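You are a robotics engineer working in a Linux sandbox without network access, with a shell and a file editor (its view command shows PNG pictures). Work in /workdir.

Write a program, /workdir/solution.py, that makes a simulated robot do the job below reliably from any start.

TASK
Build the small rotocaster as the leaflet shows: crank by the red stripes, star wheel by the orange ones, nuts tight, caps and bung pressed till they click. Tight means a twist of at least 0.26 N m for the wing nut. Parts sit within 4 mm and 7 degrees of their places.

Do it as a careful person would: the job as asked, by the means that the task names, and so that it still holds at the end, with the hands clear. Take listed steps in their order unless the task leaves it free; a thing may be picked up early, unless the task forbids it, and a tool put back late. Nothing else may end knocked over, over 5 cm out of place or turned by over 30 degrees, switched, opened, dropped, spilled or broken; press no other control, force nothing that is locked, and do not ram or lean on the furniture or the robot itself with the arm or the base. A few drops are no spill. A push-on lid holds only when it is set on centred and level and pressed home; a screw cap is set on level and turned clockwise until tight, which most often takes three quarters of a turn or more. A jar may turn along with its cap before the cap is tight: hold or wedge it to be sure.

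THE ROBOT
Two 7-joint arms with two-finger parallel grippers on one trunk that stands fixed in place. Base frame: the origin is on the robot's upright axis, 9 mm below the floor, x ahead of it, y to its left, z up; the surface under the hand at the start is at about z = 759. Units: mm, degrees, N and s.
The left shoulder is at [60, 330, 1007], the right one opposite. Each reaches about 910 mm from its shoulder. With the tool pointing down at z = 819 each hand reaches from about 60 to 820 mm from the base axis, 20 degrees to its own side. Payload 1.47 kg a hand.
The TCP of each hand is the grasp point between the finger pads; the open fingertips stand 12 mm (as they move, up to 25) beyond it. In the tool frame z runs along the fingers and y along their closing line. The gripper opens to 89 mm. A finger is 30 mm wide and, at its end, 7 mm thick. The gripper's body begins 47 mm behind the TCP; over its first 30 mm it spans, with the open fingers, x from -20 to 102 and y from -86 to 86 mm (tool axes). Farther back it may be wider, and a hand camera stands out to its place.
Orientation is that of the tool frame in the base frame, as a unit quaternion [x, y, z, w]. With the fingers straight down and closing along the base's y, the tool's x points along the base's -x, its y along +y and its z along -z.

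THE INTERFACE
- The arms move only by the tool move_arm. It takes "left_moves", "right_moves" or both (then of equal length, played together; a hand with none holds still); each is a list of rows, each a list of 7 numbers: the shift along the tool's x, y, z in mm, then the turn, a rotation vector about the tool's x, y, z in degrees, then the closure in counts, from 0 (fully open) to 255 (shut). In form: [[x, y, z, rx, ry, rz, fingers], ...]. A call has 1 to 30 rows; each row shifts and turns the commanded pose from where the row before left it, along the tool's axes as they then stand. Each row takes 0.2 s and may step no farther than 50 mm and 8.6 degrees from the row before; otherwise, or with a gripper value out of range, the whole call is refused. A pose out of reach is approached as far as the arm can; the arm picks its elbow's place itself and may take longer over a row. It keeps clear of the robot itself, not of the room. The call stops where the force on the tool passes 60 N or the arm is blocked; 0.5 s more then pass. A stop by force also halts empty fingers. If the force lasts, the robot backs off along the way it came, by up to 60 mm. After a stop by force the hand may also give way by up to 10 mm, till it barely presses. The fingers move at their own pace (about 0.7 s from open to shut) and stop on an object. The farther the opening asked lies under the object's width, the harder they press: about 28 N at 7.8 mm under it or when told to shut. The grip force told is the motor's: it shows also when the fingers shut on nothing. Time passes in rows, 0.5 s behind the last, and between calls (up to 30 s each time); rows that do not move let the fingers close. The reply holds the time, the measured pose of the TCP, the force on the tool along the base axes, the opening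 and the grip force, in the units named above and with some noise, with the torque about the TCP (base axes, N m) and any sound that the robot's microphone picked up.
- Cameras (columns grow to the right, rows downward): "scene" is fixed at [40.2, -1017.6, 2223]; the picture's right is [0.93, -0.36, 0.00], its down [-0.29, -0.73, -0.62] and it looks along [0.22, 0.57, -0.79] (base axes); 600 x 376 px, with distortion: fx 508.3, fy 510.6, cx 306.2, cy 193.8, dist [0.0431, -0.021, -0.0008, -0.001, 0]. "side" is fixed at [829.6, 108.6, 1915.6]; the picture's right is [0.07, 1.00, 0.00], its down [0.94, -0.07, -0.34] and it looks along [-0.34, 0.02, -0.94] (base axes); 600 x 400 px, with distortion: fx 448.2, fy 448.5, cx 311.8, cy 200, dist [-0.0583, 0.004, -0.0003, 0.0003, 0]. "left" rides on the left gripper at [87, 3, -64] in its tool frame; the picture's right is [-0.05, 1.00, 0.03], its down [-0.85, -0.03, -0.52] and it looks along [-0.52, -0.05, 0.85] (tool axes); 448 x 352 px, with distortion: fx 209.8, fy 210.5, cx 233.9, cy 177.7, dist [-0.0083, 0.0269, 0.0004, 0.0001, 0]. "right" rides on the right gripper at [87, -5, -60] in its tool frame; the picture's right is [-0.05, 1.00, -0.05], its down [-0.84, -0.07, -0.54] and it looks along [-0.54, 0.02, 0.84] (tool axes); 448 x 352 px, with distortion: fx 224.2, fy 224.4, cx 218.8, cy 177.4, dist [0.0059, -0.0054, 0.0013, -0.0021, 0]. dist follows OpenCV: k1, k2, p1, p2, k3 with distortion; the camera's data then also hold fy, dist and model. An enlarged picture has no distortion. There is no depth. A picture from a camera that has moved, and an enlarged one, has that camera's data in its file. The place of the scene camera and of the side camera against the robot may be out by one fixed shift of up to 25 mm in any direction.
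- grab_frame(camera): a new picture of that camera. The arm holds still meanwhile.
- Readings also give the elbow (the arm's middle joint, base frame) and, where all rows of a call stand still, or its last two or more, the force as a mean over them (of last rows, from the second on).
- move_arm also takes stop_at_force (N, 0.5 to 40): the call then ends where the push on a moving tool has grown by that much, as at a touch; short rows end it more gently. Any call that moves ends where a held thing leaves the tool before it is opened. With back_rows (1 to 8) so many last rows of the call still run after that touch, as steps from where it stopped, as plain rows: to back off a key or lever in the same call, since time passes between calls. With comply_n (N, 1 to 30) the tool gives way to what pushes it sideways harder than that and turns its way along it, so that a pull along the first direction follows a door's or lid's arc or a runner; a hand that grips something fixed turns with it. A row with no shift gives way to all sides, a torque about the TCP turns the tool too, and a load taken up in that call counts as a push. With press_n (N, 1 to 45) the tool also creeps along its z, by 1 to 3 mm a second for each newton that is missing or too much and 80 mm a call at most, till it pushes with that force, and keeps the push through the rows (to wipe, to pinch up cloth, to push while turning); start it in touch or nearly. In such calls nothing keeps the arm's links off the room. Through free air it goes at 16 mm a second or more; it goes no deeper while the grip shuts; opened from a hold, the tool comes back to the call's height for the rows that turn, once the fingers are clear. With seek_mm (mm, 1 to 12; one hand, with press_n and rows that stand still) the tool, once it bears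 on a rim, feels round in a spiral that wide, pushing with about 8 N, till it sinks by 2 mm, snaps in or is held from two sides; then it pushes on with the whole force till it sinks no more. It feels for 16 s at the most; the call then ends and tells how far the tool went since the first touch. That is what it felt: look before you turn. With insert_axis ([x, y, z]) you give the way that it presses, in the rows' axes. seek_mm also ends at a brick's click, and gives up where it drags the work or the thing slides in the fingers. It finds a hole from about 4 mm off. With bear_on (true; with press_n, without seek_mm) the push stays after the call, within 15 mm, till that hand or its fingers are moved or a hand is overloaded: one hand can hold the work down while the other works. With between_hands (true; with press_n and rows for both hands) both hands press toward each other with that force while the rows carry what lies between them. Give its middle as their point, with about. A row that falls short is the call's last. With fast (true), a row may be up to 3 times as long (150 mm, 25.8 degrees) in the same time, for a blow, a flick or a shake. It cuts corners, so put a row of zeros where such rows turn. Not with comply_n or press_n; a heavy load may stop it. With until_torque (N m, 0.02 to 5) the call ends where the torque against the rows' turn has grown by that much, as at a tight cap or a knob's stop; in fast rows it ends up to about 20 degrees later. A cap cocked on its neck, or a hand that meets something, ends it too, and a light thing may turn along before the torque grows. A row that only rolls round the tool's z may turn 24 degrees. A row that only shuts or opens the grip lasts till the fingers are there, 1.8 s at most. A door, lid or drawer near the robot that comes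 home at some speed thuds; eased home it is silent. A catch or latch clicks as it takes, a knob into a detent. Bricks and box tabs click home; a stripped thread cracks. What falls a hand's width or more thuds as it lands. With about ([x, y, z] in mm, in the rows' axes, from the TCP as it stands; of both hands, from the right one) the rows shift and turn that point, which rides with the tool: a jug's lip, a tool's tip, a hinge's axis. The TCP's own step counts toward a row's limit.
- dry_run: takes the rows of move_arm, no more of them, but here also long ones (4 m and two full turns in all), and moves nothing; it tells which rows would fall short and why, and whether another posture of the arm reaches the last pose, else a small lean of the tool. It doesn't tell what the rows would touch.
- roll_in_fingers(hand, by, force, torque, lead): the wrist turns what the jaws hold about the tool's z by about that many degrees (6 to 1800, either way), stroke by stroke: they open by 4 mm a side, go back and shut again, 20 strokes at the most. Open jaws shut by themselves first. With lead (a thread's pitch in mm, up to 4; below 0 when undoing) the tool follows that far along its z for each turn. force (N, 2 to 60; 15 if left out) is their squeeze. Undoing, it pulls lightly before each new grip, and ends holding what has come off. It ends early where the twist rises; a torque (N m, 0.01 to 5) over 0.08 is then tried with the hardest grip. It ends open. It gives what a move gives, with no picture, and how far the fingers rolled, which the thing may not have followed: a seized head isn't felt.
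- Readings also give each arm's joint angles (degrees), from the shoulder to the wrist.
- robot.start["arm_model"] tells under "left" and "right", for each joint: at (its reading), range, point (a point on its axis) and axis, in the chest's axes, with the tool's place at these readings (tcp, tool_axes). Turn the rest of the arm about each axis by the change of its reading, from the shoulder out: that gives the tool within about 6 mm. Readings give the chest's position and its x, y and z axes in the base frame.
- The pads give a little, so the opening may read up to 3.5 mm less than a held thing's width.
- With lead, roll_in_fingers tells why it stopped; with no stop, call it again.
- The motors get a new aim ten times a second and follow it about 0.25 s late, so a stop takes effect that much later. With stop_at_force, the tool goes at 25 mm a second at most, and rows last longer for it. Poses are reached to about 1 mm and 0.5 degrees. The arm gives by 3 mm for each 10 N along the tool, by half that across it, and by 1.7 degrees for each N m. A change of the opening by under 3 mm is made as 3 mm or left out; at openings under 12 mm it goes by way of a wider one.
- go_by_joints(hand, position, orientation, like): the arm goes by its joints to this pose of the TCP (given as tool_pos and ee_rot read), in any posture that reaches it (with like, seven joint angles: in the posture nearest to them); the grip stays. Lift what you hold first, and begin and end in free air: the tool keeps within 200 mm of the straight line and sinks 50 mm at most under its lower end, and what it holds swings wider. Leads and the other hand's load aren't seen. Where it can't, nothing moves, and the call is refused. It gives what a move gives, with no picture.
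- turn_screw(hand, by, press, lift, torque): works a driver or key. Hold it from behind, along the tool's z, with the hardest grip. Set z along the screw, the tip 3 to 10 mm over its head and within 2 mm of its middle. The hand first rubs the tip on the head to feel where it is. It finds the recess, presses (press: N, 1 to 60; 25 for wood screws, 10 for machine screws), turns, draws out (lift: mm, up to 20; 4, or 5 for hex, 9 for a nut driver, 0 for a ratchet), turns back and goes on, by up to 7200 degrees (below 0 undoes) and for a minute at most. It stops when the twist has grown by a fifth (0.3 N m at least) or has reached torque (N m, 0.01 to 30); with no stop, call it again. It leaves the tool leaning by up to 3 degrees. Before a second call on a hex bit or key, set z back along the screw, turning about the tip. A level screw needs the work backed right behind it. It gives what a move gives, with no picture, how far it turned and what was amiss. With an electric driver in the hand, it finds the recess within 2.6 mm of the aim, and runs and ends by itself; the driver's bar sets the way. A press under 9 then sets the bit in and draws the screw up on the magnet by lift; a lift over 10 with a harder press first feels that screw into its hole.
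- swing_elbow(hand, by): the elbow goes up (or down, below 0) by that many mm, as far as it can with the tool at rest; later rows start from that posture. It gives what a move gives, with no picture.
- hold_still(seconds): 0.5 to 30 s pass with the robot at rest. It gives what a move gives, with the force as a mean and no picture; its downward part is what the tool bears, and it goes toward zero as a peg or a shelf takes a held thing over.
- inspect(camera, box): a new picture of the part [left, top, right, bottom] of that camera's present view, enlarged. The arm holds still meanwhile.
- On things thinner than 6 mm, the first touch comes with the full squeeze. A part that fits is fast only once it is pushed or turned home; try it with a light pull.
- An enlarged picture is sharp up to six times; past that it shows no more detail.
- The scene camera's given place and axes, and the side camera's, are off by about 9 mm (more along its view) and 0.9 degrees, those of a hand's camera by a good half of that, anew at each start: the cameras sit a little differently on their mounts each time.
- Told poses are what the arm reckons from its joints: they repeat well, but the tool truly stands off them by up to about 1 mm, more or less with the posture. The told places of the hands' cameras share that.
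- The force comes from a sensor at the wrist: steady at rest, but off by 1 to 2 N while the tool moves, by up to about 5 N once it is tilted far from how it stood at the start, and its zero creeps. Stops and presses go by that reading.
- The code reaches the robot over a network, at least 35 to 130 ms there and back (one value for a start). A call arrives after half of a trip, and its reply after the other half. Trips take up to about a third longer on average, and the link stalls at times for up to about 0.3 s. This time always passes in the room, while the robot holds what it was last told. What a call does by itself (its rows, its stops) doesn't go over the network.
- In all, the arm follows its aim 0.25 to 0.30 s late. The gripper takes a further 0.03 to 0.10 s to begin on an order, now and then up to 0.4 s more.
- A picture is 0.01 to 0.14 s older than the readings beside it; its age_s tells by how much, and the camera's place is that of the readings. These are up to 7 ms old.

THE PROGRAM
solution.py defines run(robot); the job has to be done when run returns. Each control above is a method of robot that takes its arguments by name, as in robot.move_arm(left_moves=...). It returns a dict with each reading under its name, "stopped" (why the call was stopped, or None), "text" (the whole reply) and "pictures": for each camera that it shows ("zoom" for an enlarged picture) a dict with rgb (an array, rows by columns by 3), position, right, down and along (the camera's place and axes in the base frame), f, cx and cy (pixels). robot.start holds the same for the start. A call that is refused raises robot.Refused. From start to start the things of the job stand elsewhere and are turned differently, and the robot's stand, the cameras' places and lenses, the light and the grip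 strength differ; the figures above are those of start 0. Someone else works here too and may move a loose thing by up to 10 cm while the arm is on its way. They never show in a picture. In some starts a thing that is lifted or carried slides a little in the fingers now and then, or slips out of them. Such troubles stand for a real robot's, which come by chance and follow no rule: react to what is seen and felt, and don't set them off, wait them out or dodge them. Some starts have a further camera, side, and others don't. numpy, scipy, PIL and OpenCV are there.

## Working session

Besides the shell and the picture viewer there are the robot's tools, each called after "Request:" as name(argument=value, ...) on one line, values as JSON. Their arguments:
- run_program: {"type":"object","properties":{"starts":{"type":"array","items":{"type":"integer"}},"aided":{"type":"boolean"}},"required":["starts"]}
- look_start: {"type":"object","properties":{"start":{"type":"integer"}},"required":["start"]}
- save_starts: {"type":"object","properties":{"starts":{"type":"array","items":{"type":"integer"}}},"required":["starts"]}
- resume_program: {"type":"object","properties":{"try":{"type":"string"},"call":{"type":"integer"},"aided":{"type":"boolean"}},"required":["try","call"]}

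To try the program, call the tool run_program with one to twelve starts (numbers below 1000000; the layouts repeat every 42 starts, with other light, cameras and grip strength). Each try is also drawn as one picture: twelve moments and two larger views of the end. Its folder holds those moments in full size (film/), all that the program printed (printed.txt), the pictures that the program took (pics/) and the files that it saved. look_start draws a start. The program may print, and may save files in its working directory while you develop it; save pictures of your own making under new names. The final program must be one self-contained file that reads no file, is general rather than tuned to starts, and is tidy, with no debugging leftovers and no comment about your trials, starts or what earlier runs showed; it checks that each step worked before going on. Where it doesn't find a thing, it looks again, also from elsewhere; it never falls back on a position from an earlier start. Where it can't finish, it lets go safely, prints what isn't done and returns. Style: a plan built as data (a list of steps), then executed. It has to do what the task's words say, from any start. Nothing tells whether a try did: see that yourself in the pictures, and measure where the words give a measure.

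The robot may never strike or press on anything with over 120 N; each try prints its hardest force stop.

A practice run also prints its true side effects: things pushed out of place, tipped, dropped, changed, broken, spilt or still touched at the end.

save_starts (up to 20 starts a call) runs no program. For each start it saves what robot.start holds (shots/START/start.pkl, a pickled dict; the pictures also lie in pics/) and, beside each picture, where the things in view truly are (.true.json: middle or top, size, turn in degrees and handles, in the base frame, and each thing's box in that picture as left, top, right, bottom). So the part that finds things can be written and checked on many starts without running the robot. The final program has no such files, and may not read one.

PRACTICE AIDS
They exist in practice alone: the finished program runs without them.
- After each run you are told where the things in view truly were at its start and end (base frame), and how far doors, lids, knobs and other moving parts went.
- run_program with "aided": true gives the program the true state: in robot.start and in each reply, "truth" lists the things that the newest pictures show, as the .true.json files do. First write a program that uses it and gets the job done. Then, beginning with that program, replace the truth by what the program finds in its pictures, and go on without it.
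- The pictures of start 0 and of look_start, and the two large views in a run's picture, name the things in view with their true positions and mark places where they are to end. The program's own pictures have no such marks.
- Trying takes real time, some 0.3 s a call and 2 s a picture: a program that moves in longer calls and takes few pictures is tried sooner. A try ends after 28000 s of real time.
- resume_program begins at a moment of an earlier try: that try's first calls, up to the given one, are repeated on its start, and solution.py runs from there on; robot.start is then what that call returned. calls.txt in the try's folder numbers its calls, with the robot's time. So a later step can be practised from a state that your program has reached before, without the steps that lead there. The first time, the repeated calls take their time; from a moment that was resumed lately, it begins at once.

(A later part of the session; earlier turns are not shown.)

```bash
cd /workdir; cat src/a_geometry.py src/b_parts.py src/c_vision.py
```

```text
import collections
import contextlib
import functools
import itertools

import cv2
import numpy as np
from scipy.optimize import least_squares
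from scipy.spatial import cKDTree
from scipy.spatial.transform import Rotation

cv2.setNumThreads(1)

# ---------------------------------------------------------------------------
# Poses and solids (mm and degrees throughout)
# ---------------------------------------------------------------------------

X, Y, Z = np.eye(3)
BEVEL = 0.15


def unit(v):
    v = np.asarray(v, float)
    return v / np.maximum(np.linalg.norm(v, axis=-1, keepdims=True), 1e-12)


def turn(rotvec):
    """Rotation matrix of a rotation vector given in degrees."""
    return cv2.Rodrigues(np.radians(np.asarray(rotvec, float)))[0]


def rotvec(R):
    return Rotation.from_matrix(R[:3, :3]).as_rotvec(degrees=True)


def angle(a, b):
    return np.degrees(np.arccos(np.clip(unit(a) @ unit(b), -1, 1)))


def heading(v):
    return np.degrees(np.arctan2(v[1], v[0]))


def wrap(degrees):
    return (degrees + 180) % 360 - 180


def pose(p=(0, 0, 0), R=np.eye(3)):
    T = np.eye(4)
    T[:3, :3], T[:3, 3] = R, p
    return T


def inverse(T):
    return pose(-T[:3, 3] @ T[:3, :3], T[:3, :3].T)


def carry(T, points):
    """Points of frame T in the frame that T is given in."""
    return np.asarray(points) @ T[:3, :3].T + T[:3, 3]


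def shifted(T, v):
    return pose(T[:3, 3] + v, T[:3, :3])


def nudged(T, twist):
    """T after a shift and a turn about its own origin, both along the outer axes."""
    return pose(T[:3, 3] + twist[:3], turn(twist[3:]) @ T[:3, :3])


def twist_between(A, B):
    return np.r_[B[:3, 3] - A[:3, 3], rotvec(B[:3, :3] @ A[:3, :3].T)]


class Solid:
    """A convex body through two or more matching outlines, less its convex holes."""

    def __init__(self, outlines, colour=None, holes=(), smooth=False):
        self.outlines, self.colour, self.holes, self.smooth = np.array(outlines, float), colour, holes, smooth
        self.vertices = self.outlines.reshape(-1, 3)
        self.middle = self.vertices.mean(0)
        self.radius = np.linalg.norm(self.vertices - self.middle, axis=1).max()
        a, b = self.outlines[:-1], self.outlines[1:]
        end = np.cross(a[0, 1] - a[0, 0], a[0, 2] - a[0, 1])
        normals = unit(np.vstack([end, *np.cross(np.roll(a, -1, 1) - a, b - a), end]))
        anchors = np.vstack([a[0, 0], *a, b[-1, 0]])
        self.normals = normals * np.sign(((anchors - self.middle) * normals).sum(1))[:, None]
        self.offsets = (self.normals * anchors).sum(1)

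    def scaled(self, k):
        return Solid(self.outlines * k, self.colour, [hole.scaled(k) for hole in self.holes], self.smooth)

    def moved(self, T):
        return Solid(carry(T, self.outlines), self.colour, [hole.moved(T) for hole in self.holes], self.smooth)

    def edges(self):
        """Yields (start, end, normal of one face, normal of the other, is rounded off)."""
        n = self.outlines.shape[1]
        faces = [[self.normals[0]] * n, *self.normals[1:-1].reshape(-1, n, 3), [self.normals[-1]] * n]
        for (k, outline), i in itertools.product(enumerate(self.outlines), range(n)):
            yield outline[i], outline[(i + 1) % n], faces[k][i], faces[k + 1][i], False
            if k:
                yield self.outlines[k - 1, i], outline[i], faces[k][i], faces[k][i - 1], self.smooth
        for hole in self.holes:
            for start, end, one, other, _ in list(hole.edges()):
                if abs(self.outside((start + end) / 2)) < 1e-3:
                    mouth, wall = sorted((one, other), key=lambda side: -self.outside((start + end + side) / 2))
                    yield start, end, -wall, mouth, False

    def outside(self, points):
        """About how far the points lie outside the body; holes count as filled."""
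        return (points @ self.normals.T - self.offsets).max(-1)

    def contains(self, points):
        inside = self.outside(points) < 0
        for hole in self.holes:
            inside &= hole.outside(points) > 0
        return inside

    def crossing(self, points, rays):
        """Where points + t * rays enter and leave the body."""
        speed = rays @ self.normals.T
        speed[np.abs(speed) < 1e-9] = 1e-9
        t = (self.offsets - points @ self.normals.T) / speed
        return np.where(speed < 0, t, -np.inf).max(1), np.where(speed > 0, t, np.inf).min(1)

    def hides(self, points, eye):
        """Which points can't be seen from the eye because of this body."""
        rays = eye - points
        length = np.linalg.norm(rays, axis=1)
        rays = rays / length[:, None]
        hidden = np.linalg.norm(np.cross(self.middle - points, rays), axis=1) < self.radius
        if hidden.any():
            points, rays = points[hidden], rays[hidden]
            enter, leave = self.crossing(points, rays)
            enter, leave = np.maximum(enter, 0), np.minimum(leave, length[hidden])
            through = leave - enter
            for hole in self.holes:
                a, b = hole.crossing(points, rays)
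                through -= np.maximum(np.minimum(b, leave) - np.maximum(a, enter), 0)
            hidden[hidden] = through > 0.1
        return hidden


def loft(axis, sections, colour=None, holes=(), smooth=False):
    """A solid along "x", "y" or "z"; sections maps places on that axis to outlines across it."""
    return Solid([np.insert(np.array(outline, float), "xyz".index(axis), at, axis=1)
                  for at, outline in sections.items()], colour, holes, smooth)


def prism(axis, outline, span, colour=None, holes=()):
    return loft(axis, dict.fromkeys(span, outline), colour, holes)


def rectangle(u, v):
    u, v = [(-w / 2, w / 2) if np.isscalar(w) else w for w in (u, v)]
    return [(u[0], v[0]), (u[1], v[0]), (u[1], v[1]), (u[0], v[1])]


def box(x, y, z, colour=None, holes=()):
    """Each extent is a (from, to) pair or a size centred on zero."""
    return prism("z", rectangle(x, y), (-z / 2, z / 2) if np.isscalar(z) else z, colour, holes)


def lathed(axis, diameters, colour=None, at=(0, 0), holes=()):
    """A round solid; diameters maps places on its axis to its diameter there."""
    a = np.linspace(0, 2 * np.pi, 20, endpoint=False)
    circle = np.c_[np.cos(a), np.sin(a)] * 0.503
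    return loft(axis, {place: circle * size + at for place, size in diameters.items()}, colour, holes, True)


def rod(axis, diameter, span, colour=None, at=(0, 0), holes=()):
    return lathed(axis, dict.fromkeys(span, diameter), colour, at, holes)


def mirrored(axis, *solids):
    flip = 1 - 2 * np.eye(3)["xyz".index(axis)]
    return list(solids) + [solid.scaled(flip) for solid in solids]


class Screen:
    """Solids that may stand in the way of a view."""

    def __init__(self, solids):
        self.solids = solids
        self.vertices = np.vstack([solid.vertices for solid in solids])
        ends = np.cumsum([len(solid.vertices) for solid in solids])
        self.spans = [slice(end - len(solid.vertices), end) for solid, end in zip(solids, ends)]
        self.middle = (self.vertices.min(0) + self.vertices.max(0)) / 2
        self.radius = np.linalg.norm(self.vertices - self.middle, axis=1).max()

    def contains(self, points):
        return np.any([solid.contains(points) for solid in self.solids], axis=0)

    def hides(self, points, eye):
        return np.any([solid.hides(points, eye) for solid in self.solids], axis=0)


class Shape(Screen):
    """A thing made of solids, with points spread along its edges."""

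    def __init__(self, solids, scale=1.0):
        super().__init__([solid.scaled(scale) for solid in solids])
        self.spacing = np.clip(self.radius / 25, 1.0, 3.0)
        self._sample_edges(self.spacing)
        self.skin = np.vstack([self.vertices, self.points[::2]])
        self.normals = np.vstack([solid.normals for solid in self.solids])
        self.offsets = np.concatenate([solid.offsets for solid in self.solids])
        self.first_planes = np.cumsum([0] + [len(solid.offsets) for solid in self.solids[:-1]])

    def outside(self, points):
        """About how far the nearest of the points is from the shape; holes count as filled."""
        return np.maximum.reduceat(points @ self.normals.T - self.offsets, self.first_planes, axis=1).min()

    def _sample_edges(self, spacing):
        edges = [edge + (solid.colour,) for solid in self.solids for edge in solid.edges()]
        start, end, one, other, smooth, colour = map(np.array, zip(*edges))
        counts = np.ceil(np.linalg.norm(end - start, axis=1) / spacing - 0.25).astype(int)
        index = np.repeat(np.arange(len(edges)), counts)
        share = np.concatenate([(np.arange(n) + 0.5) / max(n, 1) for n in counts])
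        points = start[index] + share[:, None] * (end - start)[index]
        one, other = one[index], other[index]
        across = unit(one - other) * 0.08
        free = ~(self.contains(points + across) | self.contains(points - across))
        index = index[free]
        self.index, self.share = index, share[free]
        self.points, self.tangents = points[free], unit(end - start)[index]
        self.sides = np.stack([one[free], other[free]], 1)
        self.smooth, self.colours = smooth[index], colour[index]
        outer = np.all([solid.outside(self.points + side * 0.05) > 0 for solid in self.solids
                        for side in self.sides.transpose(1, 0, 2)], axis=0)
        self.points -= BEVEL * self.sides.sum(1) * (outer & ~self.smooth)[:, None]
# ---------------------------------------------------------------------------
# The kit, at its nominal size
# ---------------------------------------------------------------------------


def fork(floor, y, colour):
    """The two prongs of an open bearing."""
    outline = [(4.4, floor), (14, floor), (14, floor + 9), (6.4, floor + 9), (4.4, floor + 7)]
    return mirrored("x", prism("y", outline, y, colour))


def axles(axis, root, drive):
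    """A frame's stub axles; the one toward `drive` (+1 or -1) has a collar and a square end."""
    def stub(diameter, start, end, sign=drive):
        return rod(axis, diameter, (sign * start, sign * end), "steel", at=(0, 18))

    square, tip = rectangle(8, (14, 22)), rectangle(5, (15.5, 20.5))
    start, shoulder, collar, plain_end = root
    return [stub(14, start, shoulder), stub(14, start, shoulder, -drive), stub(8, shoulder, collar),
            stub(8, shoulder, plain_end, -drive), stub(11, collar, collar + 4),
            loft(axis, {drive * (collar + 4): square, drive * (collar + 20): square, drive * (collar + 22): tip},
                 "steel")]


SOLIDS = {
    "board": [
        box(339.8, 219.6, (3.4, 21), "wood",
            holes=[*mirrored("y", box(81, (49.6, 86.6), (9, 21))), rod("z", 14.5, (7, 21), at=(22, 0))]),
        *mirrored("x", box((73.8, 106.1), 202.3, (21, 25), "slate"),
                  box((111.3, 148.9), 95.4, (21, 43), "pale", holes=[box((122.4, 137.8), 60.7, (21, 43))])),
        box((152.2, 167.3), 212.3, (21, 21.3), "red"), box(120.6, (-106.4, -92), (21, 21.3), "orange")],
    "rack": [box(230, 90, (0, 26), "wood",
                 holes=[box((-55.3, -7), 15.3, (18, 26)), box((22, 38), 61.5, (8, 26)), box((82, 98), 61.5, (8, 26))])],
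    "peg": [lathed("z", {0: 12, 1: 14, 46: 14, 47: 12}, "ochre")],
    "rest": [box(79.6, 35.6, (0, 118.6), "green")],
    "upright": [
        prism("y", [(-30, 0), (30, 0), (30, 46), (14, 124), (-14, 124), (-30, 46)], (-7.5, 7.5), "pale"),
        box(28, 15, (124, 133), "pale"), *fork(133, (-7.5, 7.5), "pale")],
    "outer frame": [
        *mirrored("x", box((99.4, 113.6), 170.2, (0, 27.6), "pale")),
        *mirrored("y", box(198.8, (71.1, 85.1), (0, 13.8), "pale"), *fork(13.8, (71.1, 85.1), "white")),
        box((100.3, 112.7), 166.4, (27.6, 27.9), "red"), *axles("x", (113.6, 120.8, 139, 141), 1)],
    "inner frame": [
        *mirrored("x", box((63.2, 75.2), 116.2, (0, 13.8), "pale"),
                  lathed("z", {13.8: 6, 67.5: 6, 69: 4}, "steel", at=(50.2, 0))),
        *mirrored("y", box(126.4, (46.1, 58.2), (0, 25.6), "pale")),
        box(126.4, 68, (0, 13.8), "wood", holes=[box(71, 55.2, (6, 13.8))]),
        box(122.4, (-57.3, -47), (25.6, 25.9), "orange"), *axles("y", (58.2, 68.5, 87, 88), -1)],
    "crank": [box((0, 15.6), 17.8, 17.8, "red", holes=[prism("x", rectangle(8.4, 8.4), (0, 15.6))]),
              box((9, 15.6), (-61.4, -8.9), 17.8, "red"), rod("x", 17.8, (15.6, 52.8), "black", at=(-52, 0))],
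    "star wheel": [
        box(18, 14, 18, "orange", holes=[prism("y", rectangle(8.5, 8.5), (-7, 7))]),
        *mirrored("x", *mirrored("z", prism("y", [(9, 4.8), (21.2, 17), (17, 21.2), (4.8, 9)], (-7, 7),
                                            "orange")))],
    "lower mould": [
        box(69.8, 53.8, (0, 21.8), "white", holes=[rod("z", 34.8, (8, 21.8))]),
        *mirrored("x", *mirrored("y", lathed("z", {21.8: 8.8, 27: 5.3}, "white", at=(27, 19))))],
    "upper mould": [box(69.8, 53.8, (0, 21.8), "white",
                        holes=[rod("z", 13, (14, 21.8)), rod("z", 34.8, (0, 14))])],
    "batten": [box(128, 32, (0, 10), "brown",
                   holes=[rod("z", 20.8, (0, 10)), *mirrored("x", rod("z", 7, (0, 10), at=(50.2, 0)))])],
    "wing nut": [
        rod("z", 19.4, (0, 2.2), "steel", holes=[rod("z", 6.7, (0, 2.2))]),
        rod("z", 13.3, (2.2, 10.2), "steel", holes=[rod("z", 6.7, (2.2, 10.2))]),
        *mirrored("x", prism("y", [(5.3, 2), (12.3, 4.4), (18.7, 10.9), (18.7, 17.9), (16.2, 21.4), (10.4, 21.4),
                                   (5.3, 10)], (-1.55, 1.55), "steel"))],
    "bung": [rod("z", 12.6, (-6, 0), "yellow"), lathed("z", {0: 18, 24.1: 18, 26.2: 14}, "yellow")],
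}
SOLIDS.update({colour + " cap": [box(38.6, 14.2, (8, 19.8), colour),
                                 *mirrored("x", box((14.5, 19.3), 14.2, (0, 8), colour))]
               for colour in ("blue", "black")})
IN_RACK = [("upright", pose((x, 0, 8), turn(Z * 90))) for x in (30, 90)] + [("bung", pose((-90, 0, 26)))]
SOLIDS["full rack"] = SOLIDS["rack"] + [solid.moved(T) for name, T in IN_RACK for solid in SOLIDS[name]]
RACK_PLACES = IN_RACK + [("star wheel", pose((-31, 0, 39.7)))]
LEAFLET = [prism("y", [(0, 0), (4, 0), (139, 290), (135, 290)], (-207, 207), "paper"),
           box((4, 188), 414, (0, 2), "paper")]
# The leaflet's drawing of the finished job from above: x runs to its right, y up the page.
TOP_VIEW = pose((22, -134, 47), np.column_stack([-Y, unit([135, 0, 290]), unit([-290, 0, 135])]))

# For each kind of thing: how many there are, the colour it is spotted by, the turns that leave it
# unchanged, the axes that point up as it is laid out, and those that may do so after a fall.
ROUND = [turn(Z * a) for a in range(0, 360, 30)]
SINGLE, HALF_TURN = ROUND[:1], ROUND[::6]
BRICK = [A @ B for A in HALF_TURN for B in (np.eye(3), turn(X * 180))]
Kind = collections.namedtuple("Kind", "count colour symmetry ups odd_ups", defaults=([Z], []))
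KINDS = {
    "outer frame": Kind(1, "red", SINGLE),
    "inner frame": Kind(1, "orange", SINGLE),
    "rest": Kind(2, "green", BRICK, [Z], [Y, X]),
    "upright": Kind(2, "pale", HALF_TURN, [Z], [Y]),
    "bung": Kind(1, "yellow", ROUND, [Z], [X, -Z]),
    "batten": Kind(1, "brown", BRICK, [Z], [Y]),
    "crank": Kind(1, "red", SINGLE, [Z], [-Z, unit([1, -0.17, 0])]),
    "star wheel": Kind(1, "orange", [A @ turn(Y * a) for A in BRICK for a in (0, 90)], [Z, Y]),
    "upper mould": Kind(1, "white", HALF_TURN, [Z], [Y, X, -Z]),
    "lower mould": Kind(1, "white", HALF_TURN, [Z], [Y, X, -Z]),
    "peg": Kind(1, "ochre", [A @ B for A in ROUND for B in BRICK[:2]], [Z], [X]),
    "blue cap": Kind(2, "blue", HALF_TURN, [Z, Y], [X, -Z]),
    "black cap": Kind(2, "black", HALF_TURN, [Z, Y], [X, -Z]),
    "wing nut": Kind(2, "steel", HALF_TURN, [Z], [unit([0, 1, -0.41])]),
}
# ---------------------------------------------------------------------------
# Pictures, and fitting shapes to their edges
# ---------------------------------------------------------------------------


class View:
    """A picture without distortion; its camera sits at `mount` on something at `carrier`."""

    def __init__(self, picture, carrier=np.eye(4), mount=None):
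        self.K = np.array([[picture["f"], 0, picture["cx"] - 0.5],
                           [0, picture.get("fy", picture["f"]), picture["cy"] - 0.5], [0, 0, 1]])
        self.rgb = np.asarray(picture["rgb"]).astype(np.float32)
        if "dist" in picture:
            self.rgb = cv2.undistort(self.rgb, self.K, np.array(picture["dist"], float))
        self.size = np.array(self.rgb.shape[1::-1])
        self.carrier, self.arm, self.screens, self.outlines = carrier, None, [], {}
        self.mount = inverse(carrier) @ camera_pose(picture) if mount is None else mount
        self.light = cv2.GaussianBlur((self.rgb + 10) ** 2, (0, 0), 0.7)

    @property
    def pose(self):
        return self.carrier @ self.mount

    @property
    def eye(self):
        return self.pose[:3, 3]

    def palette(self):
        return Palette(self)

    def project(self, points, camera=None):
        p = carry(inverse(self.pose if camera is None else camera), points) @ self.K.T
        return p[..., :2] / np.maximum(p[..., 2:], 1.0)

    def shows(self, pixels, margin=0):
        return ((pixels >= margin) & (pixels <= self.size - 1 - margin)).all(-1)

    def rays(self, pixels):
        pixels = np.asarray(pixels, float)
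        flat = (pixels - self.K[:2, 2]) / np.diag(self.K)[:2]
        return np.concatenate([flat, np.ones_like(flat[..., :1])], -1) @ self.pose[:3, :3].T

    def on_level(self, pixels, z):
        rays = self.rays(pixels)
        return self.eye + rays * (z - self.eye[2]) / np.minimum(rays[..., 2:], -1e-3)

    def grain(self, point):
        """How many mm a pixel covers at this point."""
        return max((point - self.eye) @ self.pose[:3, 2], 40) / self.K[0, 0]


def camera_pose(picture):
    axes = np.array([picture["right"], picture["down"], picture["along"]], float).T
    return pose(picture["position"], Rotation.from_matrix(axes).as_matrix())


def sample(image, pixels):
    pixels = np.asarray(pixels, np.float32)
    flat = pixels.reshape(len(pixels), -1, 2)
    values = cv2.remap(image, flat, None, cv2.INTER_LINEAR, borderMode=cv2.BORDER_REPLICATE)
    return values.reshape(pixels.shape[:-1] + image.shape[2:])


def unhidden(points, eye, screens):
    """Which points are in plain sight past the (shape, pose) pairs in screens."""
    free = np.ones(len(points), bool)
    for shape, T in screens:
        off_line = np.cross(carry(T, shape.middle) - eye, unit(points - eye))
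        near = free & (np.linalg.norm(off_line, axis=1) < shape.radius)
        if near.any():
            back = inverse(T)
            free[near] = ~shape.hides(carry(back, points[near]), carry(back, eye))
    return free


def visible_edges(view, shape, T, screens=(), most=10000):
    """Edge points that the view should show: indices, pixels, outward normals, is on the outline."""
    eye = carry(inverse(T), view.eye)
    facing = np.einsum("nkj,nj->nk", shape.sides, unit(eye - shape.points))
    outline = (facing.max(1) > 0) & (facing.min(1) <= 0)
    points = carry(T, shape.points)
    pixels = view.project(points)
    crease = ~shape.smooth & (facing.min(1) > 0.12)
    index = np.flatnonzero((outline | crease) & view.shows(pixels, 3))
    index = index[::len(index) // most + 1]
    lifted = carry(T, shape.points[index] + (BEVEL + 0.05) * shape.sides[index].sum(1))
    index = index[unhidden(lifted, view.eye, [(shape, T), *view.screens, *screens])]
    pixels = pixels[index]
    along = unit(view.project(carry(T, shape.points[index] + 0.1 * shape.tangents[index])) - pixels)
    normals = along[:, ::-1] * [1, -1]
    front = shape.sides[index, facing[index].argmax(1)]
    inward = np.cross(front, shape.tangents[index])
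    inward *= -np.sign((inward * shape.sides[index].sum(1)).sum(1))[:, None]
    inside = view.project(carry(T, shape.points[index] + 0.1 * inward)) - pixels
    normals *= np.where((normals * inside).sum(1) > 0, -1, 1)[:, None]
    return index, pixels, normals, outline[index]


def edge_profiles(view, pixels, normals, steps):
    """How strong an edge lies at each inner step along the normals: in light, and in grey levels."""
    along = normals[:, None, None, ::-1] * [1, -1] * np.array([-2.5, -1, 1, 2.5])[:, None, None]
    strips = sample(view.light, pixels[:, None, None] + along + normals[:, None, None] * steps[:, None])
    one, other = (strips[:, 0] + strips[:, 1]) / 2, (strips[:, 2] + strips[:, 3]) / 2
    agreement = np.einsum("nsc,nsc->ns", one[:, 2:] - one[:, :-2], other[:, 2:] - other[:, :-2])
    contrast = np.sqrt(np.maximum(agreement, 0))
    return contrast, contrast / (2 * np.sqrt((one + other)[:, 1:-1] @ np.full(3, 1 / 6)))


def find_edges(view, pixels, normals, reach):
    """For each pixel, how far along its normal the likeliest edge lies, and that edge's contrast."""
    if not len(pixels):
        return np.zeros((2, 0))
    steps = np.arange(-int(reach) - 2, int(reach) + 3)
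    contrast, levels = edge_profiles(view, pixels, normals, steps)
    before, here, after = contrast[:, :-2], contrast[:, 1:-1], contrast[:, 2:]
    steps, levels = steps[2:-2], ((here >= before) & (here > after)) * levels[:, 1:-1]
    rows, best = np.arange(len(pixels)), (levels / (levels + 12) * np.exp(-(steps / reach) ** 2)).argmax(1)
    before, here, after = before[rows, best], here[rows, best], after[rows, best]
    fine = np.clip((after - before) / np.maximum(2 * (2 * here - before - after), 1e-6), -0.5, 0.5)
    return steps[best] + fine, levels[rows, best]


def edge_motions(view, shape, T, frame, screens, most):
    """Visible edge pixels, their normals, and how far each moves per mm or degree that the frame moves."""
    index, pixels, normals, _ = visible_edges(view, shape, T, screens, most)
    points, axes = carry(T, shape.points[index]), frame[:3, :3].T[:, None]
    moves = np.concatenate([axes + 0 * points, np.radians(np.cross(axes, points - frame[:3, 3]))])
    return pixels, normals, ((view.project(points + moves * 1e-3) - pixels) * normals).sum(-1).T * 1e3


def rough_step(shape, T, views, frame, spread, screens, slack):
    """The move, in units of the spread, that brings the most edges onto edges up to `slack` mm away."""
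    profiles, motions, half = [], [], 24
    for view in views:
        pixels, normals, motion = edge_motions(view, shape, T, frame, screens, 60 + 150 // len(views))
        if len(pixels):
            stride = max(slack / view.grain(carry(T, shape.middle)) / half, 0.6)
            levels = edge_profiles(view, pixels, normals, np.arange(-half - 1, half + 2) * stride)[1]
            profiles.append(levels / (levels + 12))
            motions.append(motion * spread / stride)
    best, random = np.zeros((1, 6)), np.random.default_rng(0)
    for width, blur in ((1, 4), (0.5, 3), (0.3, 2), (0.17, 1), (0.1, 1), (0.05, 0)) if profiles else ():
        wide = cv2.blur(cv2.dilate(np.vstack(profiles), np.ones((1, blur | 1))), (2 * blur + 1, 1))
        trials = np.vstack([best, np.resize(best, (500, 6)) + random.normal(0, 0.6 * width, (500, 6))])
        at = np.clip(trials @ np.vstack(motions).T + half + 0.5, 0, 2 * half).astype(int)
        scores = wide[np.arange(len(wide)), at].mean(1) - 0.008 * (trials ** 2).sum(1)
        best = trials[np.argsort(-scores)[:15]]
    return best[0]


def fit(shape, T, views, spread, screens=(), slack=0.0, axes=np.eye(3), pivot=None):
    """The pose near T at which the shape's edges lie best on those in the pictures.

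    spread tells how far it may be shifted along the axes and turned about them round the pivot;
    slack, in mm, how far to search for edges that may be more than a millimetre off.
    """
    frame = pose(carry(T, shape.middle) if pivot is None else pivot, axes)
    within, spread = inverse(frame) @ T, np.array(spread, float)
    views = [view for view in views if view.shows(view.project(carry(T, shape.skin))).any()]
    x = rough_step(shape, T, views, frame, spread, screens, slack) if slack else np.zeros(6)
    for reach in (1.5 + slack / 10, 1 + slack / 30, 0.6, None):
        moved = frame @ nudged(np.eye(4), x * spread)
        T = moved @ within
        if reach is None or not views:
            return T
        rows = []
        for view in views:
            pixels, normals, motion = edge_motions(view, shape, T, moved, screens, 400)
            grain = view.grain(carry(T, shape.middle))
            noise, pixel_reach = np.hypot(0.35, 0.15 / grain), np.clip(reach / grain, 2, 20)
            offsets, contrast = find_edges(view, pixels, normals, pixel_reach)
            weights = np.clip((contrast - 2) / 10, 0, 1) * min(1, 40 / (len(pixels) + 1)) / noise ** 2
            rows.append(np.c_[motion * spread, offsets, weights, np.tile([2 * noise, pixel_reach], (len(pixels), 1))])
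        J, (offsets, weights, finest, widest) = np.vstack(rows)[:, :6], np.vstack(rows)[:, 6:].T
        step = np.zeros(6)
        for k in range(1, 9):
            w = weights / (1 + ((J @ step - offsets) / np.maximum(finest, widest / k)) ** 2) ** 2
            step = np.linalg.solve(J.T @ (J * w[:, None]) + np.eye(6), J.T @ (w * offsets) - x)
        x = x + step


def on_table(slack, turning=5):
    """The spread of a thing that may have been pushed about, but lies as it lay."""
    return [slack, slack, 0.001, 0.001, 0.001, turning]


def support(shape, T, views, screens=()):
    """The share of the shape's visible edges that the pictures do show; all directions count alike."""
    borne, total = 0.0, 3.0
    for view in views:
        _, pixels, normals, outline = visible_edges(view, shape, T, screens, 400)
        tolerance = np.hypot(0.9, 0.4 / view.grain(carry(T, shape.middle)))
        offsets, contrast = find_edges(view, pixels, normals, 2 * tolerance)
        crowding = ((normals @ normals.T) ** 4).mean(1) if len(pixels) else 1
        weights = np.where(outline, 0.5, 0.25) / np.maximum(crowding, 0.12)
        borne += weights @ (np.clip((contrast - 1) / 3, 0, 1) / (1 + (offsets / tolerance) ** 4))
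        total += weights.sum()
    return borne / total
```

```bash
cd /workdir; cat src/d_arm.py src/e_bench.py
```

```text
# ---------------------------------------------------------------------------
# An arm with its gripper and camera
# ---------------------------------------------------------------------------

FULL_GAP = 88.8
GIVE = 0.5  # mm that the arm yields for each newton
DOWN = np.diag([1.0, -1.0, -1.0])


class Trouble(Exception):
    """Something didn't work out; the step is looked at afresh."""


def tool_axes(yaw, lean=(0, 0, 0)):
    """Fingers down with the camera toward `yaw`, then leaning by a rotation vector."""
    return turn(lean) @ turn(Z * yaw) @ DOWN


def yaw_and_lean(T):
    lean = unit(np.cross(-Z, T[:3, 2])) * angle(-Z, T[:3, 2])
    return heading(turn(-lean) @ T[:3, 0]), lean


def tip_reach(gap):
    """How far the fingertips stand beyond the TCP; the fingers swing on links."""
    return np.sqrt(55 ** 2 - ((gap - 18) / 2) ** 2) - 29.9


@functools.lru_cache(maxsize=None)
def hand_boxes(gap):
    """The hand as (low corner, high corner) boxes in the tool frame; the first four are the fingers."""
    tip, half = tip_reach(gap), gap / 2
    finger = np.array([[(-16, half, tip - 42), (16, half + 7, tip)],
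                       [(-8.5, half, tip - 46), (8.5, half + 13.5, tip - 8)],
                       [(-14, half + 1, tip - 75), (14, half + 26, tip - 41)],
                       [(-14, half + 1, tip - 85), (14, half + 38, tip - 49)],
                       [(-8, half + 1, tip - 95), (8, min(half + 51, 86), tip - 57)]])
    other = (finger * [1, -1, 1])
    fingers = np.stack([finger, np.sort(other, axis=1)], 1).reshape(-1, 2, 3)
    body = [[(-24, -52, -80), (24, 52, -47)], [(-40, -52, -160), (40, 52, -80)],
            [(-60, -17, -127), (-30, 17, -76)], [(70, -22, -108), (112, 22, -64)],
            [(35, -8, -130), (80, 8, -88)], [(-46, -46, -290), (46, 46, -160)]]
    return np.vstack([fingers, body])


def box_corners(boxes):
    picks = np.array(list(itertools.product((0, 1), repeat=3)))
    return boxes[:, picks, [0, 1, 2]].reshape(-1, 3)


def box_distance(boxes, points):
    """The least distance between any of the boxes and any of the points."""
    if not len(points):
        return np.inf
    apart = np.maximum(np.maximum(boxes[:, None, 0] - points, points - boxes[:, None, 1]), 0)
    return np.sqrt(np.einsum("bpj,bpj->bp", apart, apart).min())


class Arm:
    def __init__(self, robot, side):
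        self.robot, self.side, self.reading = robot, side, robot.start
        self.outward = 1 if side == "left" else -1
        model = robot.start["arm_model"][side]
        chest = pose(robot.start["chest position"], np.array(robot.start["chest axes"]).T)
        self.zero, self.limits = np.array(model["at"]), np.array(model["range"])
        self.pivots, self.axes = carry(chest, model["point"]), unit(model["axis"]) @ chest[:3, :3].T
        self.zero_tool = chest @ pose(model["tcp"], np.array(model["tool_axes"]).T)
        self.shoulder = self.pivots[0]
        self.lens = View(robot.start["pictures"][side], self.tool)
        self.told_mount = self.mount = self.lens.mount
        self.aim, self.doubt, self.closure = self.tool, 1.0, 0
        self.parking = pose((260, self.outward * 620, 1120), tool_axes(self.outward * 57))
        self.load, self.hold, self.held_gap = None, None, 0.0
        self.idle_force, self.idle_twist, self.heard = np.zeros(3), 0.0, ""

    @property
    def tool(self):
        return pose(self.read("tool_pos"), Rotation.from_quat(self.read("ee_rot")).as_matrix())

    @property
    def gap(self):
        return float(self.read("finger_gap"))

    @property
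    def force(self):
        return self.read("contact_force") - self.idle_force

    @property
    def twist(self):
        """The torque against a clockwise turn, as seen from above."""
        return self.read("moment")[2] - self.idle_twist

    def read(self, name):
        return np.array(self.reading[f"{self.side}_{name}"], float)

    # Kinematics

    def chain(self, joints):
        """The tool's pose and each joint's pivot and axis at these joint angles."""
        R, p, pivots, axes = np.eye(3), np.zeros(3), [], []
        for pivot, axis, by in zip(self.pivots, self.axes, joints - self.zero):
            pivots.append(R @ pivot + p)
            axes.append(R @ axis)
            R = R @ turn(axis * by)
            p = pivots[-1] - R @ pivot
        return pose(p, R) @ self.zero_tool, np.array(pivots), np.array(axes)

    def solve(self, T, joints):
        """Joint angles near the given ones that put the tool at T, or None."""
        weights = np.array([1, 1, 1, 4, 4, 4])
        for _ in range(30):
            tool, pivots, axes = self.chain(joints)
            error = twist_between(tool, T) * weights
            if np.abs(error).max() < 0.5:
                return joints
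            J = np.c_[np.radians(np.cross(axes, tool[:3, 3] - pivots)), axes].T * weights[:, None]
            step = J.T @ np.linalg.solve(J @ J.T + 0.02 * np.eye(6), error)
            joints = joints + step / max(1, np.abs(step).max() / 20)
        return None

    def bearing(self, T):
        return heading(T[:3, 3] - self.shoulder)

    def posture(self, T):
        """The elbow-up joint angles for a tool pose, or None if it is out of easy reach."""
        wrist = T[:3, 3] - 247 * T[:3, 2] - self.shoulder
        if np.linalg.norm(wrist) > 720:
            return None
        bearing = heading(wrist)
        roll = wrap(yaw_and_lean(T)[0] - bearing)
        joints = self.solve(T, np.array([-self.outward * bearing, 10, 0, 105, 0, 65, self.outward * roll]))
        if joints is None:
            return None
        joints[6] = wrap(joints[6])
        return joints if self.slack(joints) > 0 else None

    def slack(self, joints):
        """How many degrees the joints keep from their ends, the elbow from being stretched."""
        ends = np.minimum(joints - self.limits[:, 0], self.limits[:, 1] - joints)
        return min(ends.min() - 4, ends[6] - 12, joints[3] - 40, 140 - joints[5])

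    def strained(self):
        """Whether the joints have wandered far from where they belong."""
        easy = self.posture(self.aim)
        return easy is not None and (np.linalg.norm(self.chain(easy)[1][3] - self.read("elbow")) > 70
                                     or np.abs(easy - self.read("joint angles")).max() > 60)

    def within_reach(self, T):
        """T, drawn toward the shoulder or pushed off it as far as the wrist needs."""
        wrist = T[:3, 3] - 247 * T[:3, 2] - self.shoulder
        out, farthest = np.hypot(*wrist[:2]), np.sqrt(max(655 ** 2 - wrist[2] ** 2, 250 ** 2))
        if not 210 < out < farthest and self.posture(T) is None:
            return shifted(T, unit(wrist * [1, 1, 0]) * (np.clip(out, 210, farthest) - out))
        return T

    def between(self, A, B):
        """Poses on the way from A to B, rolling the way round that the wrist can."""
        (yaw_a, lean_a), (yaw_b, lean_b) = yaw_and_lean(A), yaw_and_lean(B)
        joints = self.posture(B)
        rolls = [self.outward * self.read("joint angles")[6], 0 if joints is None else self.outward * joints[6]]
        yaw_a, yaw_b = [self.bearing(T) + roll + wrap(yaw - self.bearing(T) - roll)
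                        for T, yaw, roll in zip((A, B), (yaw_a, yaw_b), rolls)]
        turning = np.hypot(yaw_b - yaw_a, np.linalg.norm(lean_b - lean_a))
        share = np.linspace(0, 1, int(max(np.linalg.norm(B[:3, 3] - A[:3, 3]) / 35, turning / 7.5)) + 2)
        return [pose(A[:3, 3] + k * (B[:3, 3] - A[:3, 3]),
                     tool_axes(yaw_a + k * (yaw_b - yaw_a), lean_a + k * (lean_b - lean_a))) for k in share]

    # Moving

    def rows(self, path, stride):
        """Rows of move_arm that lead from the commanded pose through the poses of the path."""
        rows, here = [], self.aim
        for T in path:
            shift, by = T[:3, 3] - here[:3, 3], rotvec(inverse(here) @ T)
            n = int(np.ceil(max(np.linalg.norm(shift) / stride, np.linalg.norm(by) / 8.4) - 1e-6))
            if np.abs([*shift, *by[:2]]).max() < 1e-6:
                shift, by, n = 0 * shift, by * Z, int(np.ceil(abs(by[2]) / 23))
            rows += [[*shift / n @ here[:3, :3] @ turn(by * i / n), *by / n] for i in range(n)]
            here = T
        return rows

    def set_gap(self, gap):
        """The opening that the fingers take from the next move on."""
        self.closure = int(np.clip(round(255 * (1 - gap / FULL_GAP)), 0, 255))

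    def call(self, control, **arguments):
        try:
            reply = getattr(self.robot, control)(**arguments)
        except self.robot.Refused as refusal:
            raise Trouble(f"the {self.side} arm refused: {refusal}") from refusal
        self.heard += reply.get("heard") or ""
        return reply

    def send(self, rows, **options):
        """Runs the rows; returns why they were stopped, if they were."""
        rows = [[float(v) for v in row] + [self.closure] for row in rows]
        self.reading = self.call("move_arm", **{self.side + "_moves": rows}, **options)
        if self.load and self.gap < 0.6 * self.held_gap:
            thing, self.load, self.aim, self.doubt = self.load, None, self.tool, 9.0
            thing.pose, thing.astray = self.tool @ self.hold, True
            raise Trouble(f"the {thing.name} has slipped out of the fingers")
        return self.reading["stopped"]

    def move(self, *path, stride=45, **options):
        """Goes through free air; True unless something stopped it."""
        rows = self.rows(path, stride) + [[0] * 6]
        self.doubt += (0.003 * np.linalg.norm(path[-1][:3, 3] - self.aim[:3, 3])) ** 2 + 1e-3
        self.aim = path[-1]
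        if any(self.send(rows[i:i + 30], **options) for i in range(0, len(rows), 30)):
            self.aim, self.doubt = self.tool, 1.0
            return False
        miss = twist_between(self.aim, self.tool)
        arrived = np.abs(miss).max() < 2.5 or self.doubt > 5
        gain = self.doubt / (self.doubt + 0.12) if arrived else 1.0
        self.aim = nudged(self.aim, miss * np.repeat([gain, max(gain, 0.5)], 3))
        self.doubt = 0.12 * gain
        return arrived

    def settle(self, T, point, way):
        """Goes to T, and tries again while this point of the tool ends off the line along `way`."""
        for _ in range(4):
            self.move(T)
            miss = carry(T, point) - carry(self.tool, point)
            if np.linalg.norm(np.cross(miss, way)) < 0.35:
                return
            T = shifted(T, -0.4 * way)

    def tare(self):
        self.idle_force, self.idle_twist = self.read("contact_force"), self.read("moment")[2]

    def advance(self, way, distance, force, stride=4.0):
        """Goes straight on till it is pushed back with this force; True if it was."""
        n = int(np.clip(distance / stride, 1, 29)) + 1
        touched = self.send([[*way @ self.aim[:3, :3] * distance / n, 0, 0, 0]] * n, stop_at_force=force)
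        gone = (self.tool - self.aim)[:3, 3] @ way if touched else distance
        self.aim = shifted(self.aim, way * gone)
        return bool(touched)

    def press(self, way, force, path=(), rest=5, **options):
        """Pushes along `way` with this force, all along the path; returns why it was stopped, if it was."""
        rows = self.rows(path, 3) + [[0] * 6] * rest
        stopped = self.send(rows, press_n=float(np.clip(force - self.idle_force @ way, 1, 45)),
                            insert_axis=(way @ self.aim[:3, :3]).tolist(), **options)
        aim = path[-1] if path else self.aim
        self.aim = self.tool if stopped else shifted(aim, way * (((self.tool - aim)[:3, 3] - GIVE * self.force) @ way))
        self.doubt = 9.0
        return stopped

    def yielded(self, way):
        """The commanded pose, moved so as to take most of the sideways strain off the hand."""
        return shifted(self.aim, 0.25 * (self.force - way * (self.force @ way)))

    def ease(self, way):
        """Stops pushing."""
        self.press(way, 1, rest=4 + int(np.linalg.norm(self.force) / 6))
        self.move(self.tool, stride=3)

    def room_to_roll(self, sense):
        """How many degrees the wrist may still roll clockwise (+1) or the other way (-1)."""
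        return 158 + sense * self.outward * self.read("joint angles")[6]

    def grip(self, gap):
        self.set_gap(gap)
        self.send([[0] * 6] * 2)

    def rejoin(self, T):
        """Goes to T by the joints, ending elbow-up."""
        if self.posture(T) is None:
            raise Trouble(f"a pose is out of the {self.side} arm's reach")
        self.reading = self.call(
            "go_by_joints", hand=self.side, position=T[:3, 3].tolist(), like=self.posture(T).tolist(),
            orientation=Rotation.from_matrix(T[:3, :3]).as_quat().tolist())
        self.aim, self.doubt = self.tool, 1.0

    # Looking

    def fingers(self):
        """The fingers as a shape, to tell what they hide; a little enlarged unless that would cover a thin load."""
        margin = np.array([-0.7, -0.2, -0.2] if 1.5 < self.gap < 6 else [1.2] * 3)
        return Screen([box(*extents.T) for extents in hand_boxes(self.gap)[:6] + [-margin, margin]])

    def picture(self, window=None):
        """A picture from the hand: all of it, or the window (left, top, right, bottom) enlarged."""
        if window is None:
            picture = self.call("grab_frame", camera=self.side)["pictures"][self.side]
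        else:
            window = [int(round(v)) for v in window]
            picture = self.call("inspect", camera=self.side, box=window)["pictures"]["zoom"]
        view = View(picture, camera_pose(picture) @ inverse(self.told_mount), self.mount)
        view.arm, view.screens = self, [(self.fingers(), view.carrier)]
        return view

    def look(self, points, margin=1.25):
        """An enlarged picture that takes in these points."""
        size = self.lens.size
        pixels = np.clip(self.lens.project(points, self.tool @ self.mount), 0, size)
        half = size * np.clip((np.ptp(pixels, axis=0) * margin / size).max(), 1 / 6, 0.995) / 2
        middle = np.clip((pixels.min(0) + pixels.max(0)) / 2, half, size - half)
        return self.picture([*middle - half, *middle + half])

    def with_camera_at(self, eye, R):
        return pose(eye - R @ self.mount[:3, 3], R)
# ---------------------------------------------------------------------------
# The bench: what stands on it, and how to get about without touching it
# ---------------------------------------------------------------------------

CELL, CORNER, CELLS = 5, np.array([-100, -1000]), (280, 400)
USUAL_TABLE = 750
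SLIDE = 30  # how far a load may slide down in the fingers unnoticed


def cells(points):
    return tuple(np.clip((points[:, :2] - CORNER) / CELL + 0.5, 0, np.array(CELLS) - 1).astype(int).T)


def cell_points(z):
    return np.dstack([*(np.indices(CELLS) * CELL + CORNER[:, None, None]), np.full(CELLS, z)])


@functools.lru_cache(maxsize=None)
def hand_points(gap):
    """Points at most 45 mm apart throughout the hand."""
    return np.vstack([list(itertools.product(*[np.linspace(a, b, int((b - a) / 45) + 2) for a, b in extents.T]))
                      for extents in hand_boxes(gap)])


class Thing:
    def __init__(self, name, shape, T):
        self.name, self.shape, self.pose = name, shape, T
        self.astray = False  # it has left its pose, and must be searched for
        self.examined = False  # its pose was worked out from several sides
        self.host, self.place = None, None  # what it is built onto, and where it belongs within that

    @property
    def middle(self):
        return carry(self.pose, self.shape.middle)

    @property
    def corners(self):
        return carry(self.pose, self.shape.vertices)


def footprint(thing, margin=0):
    """The cells under a thing's corners, as pixels of a map."""
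    return np.array(cells(thing.corners + margin * unit((thing.corners - thing.middle) * [1, 1, 0]))[::-1]).T


class Obstacles:
    """The table, the robot's trunk and some things, as they stand at one moment."""

    def __init__(self, things, table):
        self.things, self.table = things, table
        self.points = np.vstack([np.zeros((1, 3))] + [carry(thing.pose, thing.shape.skin) for thing in things])

    def heights(self):
        heights = np.full(CELLS, self.table + (0 if self.things else 200), np.float32)
        heights[cell_points(0)[..., 0] < 110] = 1080
        np.maximum.at(heights, cells(self.points), self.points[:, 2])
        return cv2.dilate(heights, cv2.getStructuringElement(cv2.MORPH_ELLIPSE, (13, 13)))

    def clearance(self, T, gap):
        """How far the hand at T keeps from everything, up to 12 mm."""
        boxes = hand_boxes(gap)
        corners = carry(T, box_corners(boxes))
        room = min(corners[:, 2].min() - self.table, 12)
        if room > 0:
            near = ((self.points > corners.min(0) - room) & (self.points < corners.max(0) + room)).all(1)
            room = min(room, box_distance(boxes, carry(inverse(T), self.points[near])))
        for thing in self.things:
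            near = np.linalg.norm(corners - thing.middle, axis=1) < thing.shape.radius + room
            if room > 0 and near.any():
                room = min(room, thing.shape.outside(carry(inverse(thing.pose), corners[near])))
        return room

    def rise(self, T, points):
        """How far the tool must rise from T for these points of its frame to pass over everything."""
        points = carry(T, points)
        return max((self.heights[cells(points)] - points[:, 2]).max() + 22, 0)


class Bench:
    def __init__(self, robot):
        self.arms = [Arm(robot, side) for side in ("left", "right")]
        self.things, self.placed, self.active, self.doubted = [], {}, None, False
        self.mishaps = []  # the tool poses at which something went wrong
        self.table, self.scale, self.shapes, self.bare = USUAL_TABLE, 1.0, {}, np.zeros(CELLS, np.float32)

    def shape(self, name):
        if (name, self.scale) not in self.shapes:
            self.shapes[name, self.scale] = Shape(LEAFLET) if name == "leaflet" else Shape(SOLIDS[name], self.scale)
        return self.shapes[name, self.scale]

    def sized(self, T):
        """A pose within the nominal kit, for the kit at hand."""
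        return pose(T[:3, 3] * self.scale, T[:3, :3])

    def add(self, name, T):
        self.things.append(Thing(name, self.shape(name), T))
        return self.things[-1]

    def named(self, name):
        return [thing for thing in self.present() if thing.name == name]

    def present(self, *left_out):
        return [thing for thing in self.things if thing not in left_out and not thing.astray]

    def screens(self, *left_out):
        return [(thing.shape, thing.pose) for thing in self.present(*left_out)]

    def obstacles(self, *left_out):
        return Obstacles(self.present(*left_out), self.table)

    def shift(self, thing, T):
        """Notes that a thing, with all that is built on it, is at T."""
        for rider in self.things:
            if rider.host is thing:
                self.shift(rider, T @ inverse(thing.pose) @ rider.pose)
        thing.pose = pose(T[:3, 3], turn(rotvec(T)))

    def bulk(self, arm, slide=0):
        """Points throughout the hand and its load, in the tool frame."""
        points = [hand_points(0), hand_points(int(max(arm.gap, FULL_GAP * (1 - arm.closure / 255))))]
        if arm.load:
            load = carry(arm.hold, arm.load.shape.skin[::3])
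            points += [load, load + Z * slide, load - arm.aim[2, :3] * slide]
        return np.vstack(points)

    def over(self, arm, T, least, slide=0):
        """T, raised by at least so much, and till the hand and its load are above everything."""
        return arm.within_reach(shifted(T, Z * max(self.obstacles(arm.load).rise(T, self.bulk(arm, slide)), least)))

    def route(self, arm, T):
        """Poses that lead up from where the hand is, over everything on the way, and down to T."""
        obstacles, points = self.obstacles(arm.load), self.bulk(arm, SLIDE)
        path = arm.between(arm.aim, T)
        levels = np.array([P[2, 3] + obstacles.rise(P, points) for P in path])
        levels = np.minimum(np.maximum.accumulate(levels), np.maximum.accumulate(levels[::-1])[::-1])
        path = [arm.within_reach(shifted(P, Z * (level - P[2, 3]))) for P, level in zip(path, levels)]
        return [self.over(arm, arm.aim, 0), *[shifted(P, Z * obstacles.rise(P, points)) for P in path], T]

    def straighten(self, arm, T):
        """Goes by the joints to T, or as far above it as the swing needs, if there is a way."""
        obstacles, points = self.obstacles(arm.load), self.bulk(arm, SLIDE)
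        for up in (0 * Z, 25 * Z, 60 * Z, 120 * Z):
            now, easy = arm.solve(shifted(arm.aim, up), arm.read("joint angles")), arm.posture(shifted(T, up))
            if now is not None and easy is not None and all(
                    obstacles.rise(arm.chain(joints)[0], points) < 10 for joints in np.linspace(now, easy, 12)):
                if up.any():
                    arm.move(shifted(arm.aim, up))
                with contextlib.suppress(Trouble):
                    return arm.rejoin(shifted(T, up))

    def travel(self, arm, T):
        """Takes the hand to T, a pose with free air above it, once the other arm is out of the way."""
        if self.active not in (None, arm):
            self.park(self.active)
        self.active = arm
        for _ in range(3):
            path = self.route(arm, T)
            if not arm.move(*path[:-1]) or arm.strained():
                self.straighten(arm, path[-2])
            if np.linalg.norm((arm.aim - path[-2])[:2, 3]) < 15:
                break
        else:
            raise Trouble(f"the {arm.side} arm was held up on its way")
        if np.abs(twist_between(arm.aim, T)).max() > 1.5 and not arm.move(T):
            raise Trouble(f"the {arm.side} hand can't get down to its place")

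    def park(self, arm):
        self.travel(arm, arm.parking)
        self.active = None
```

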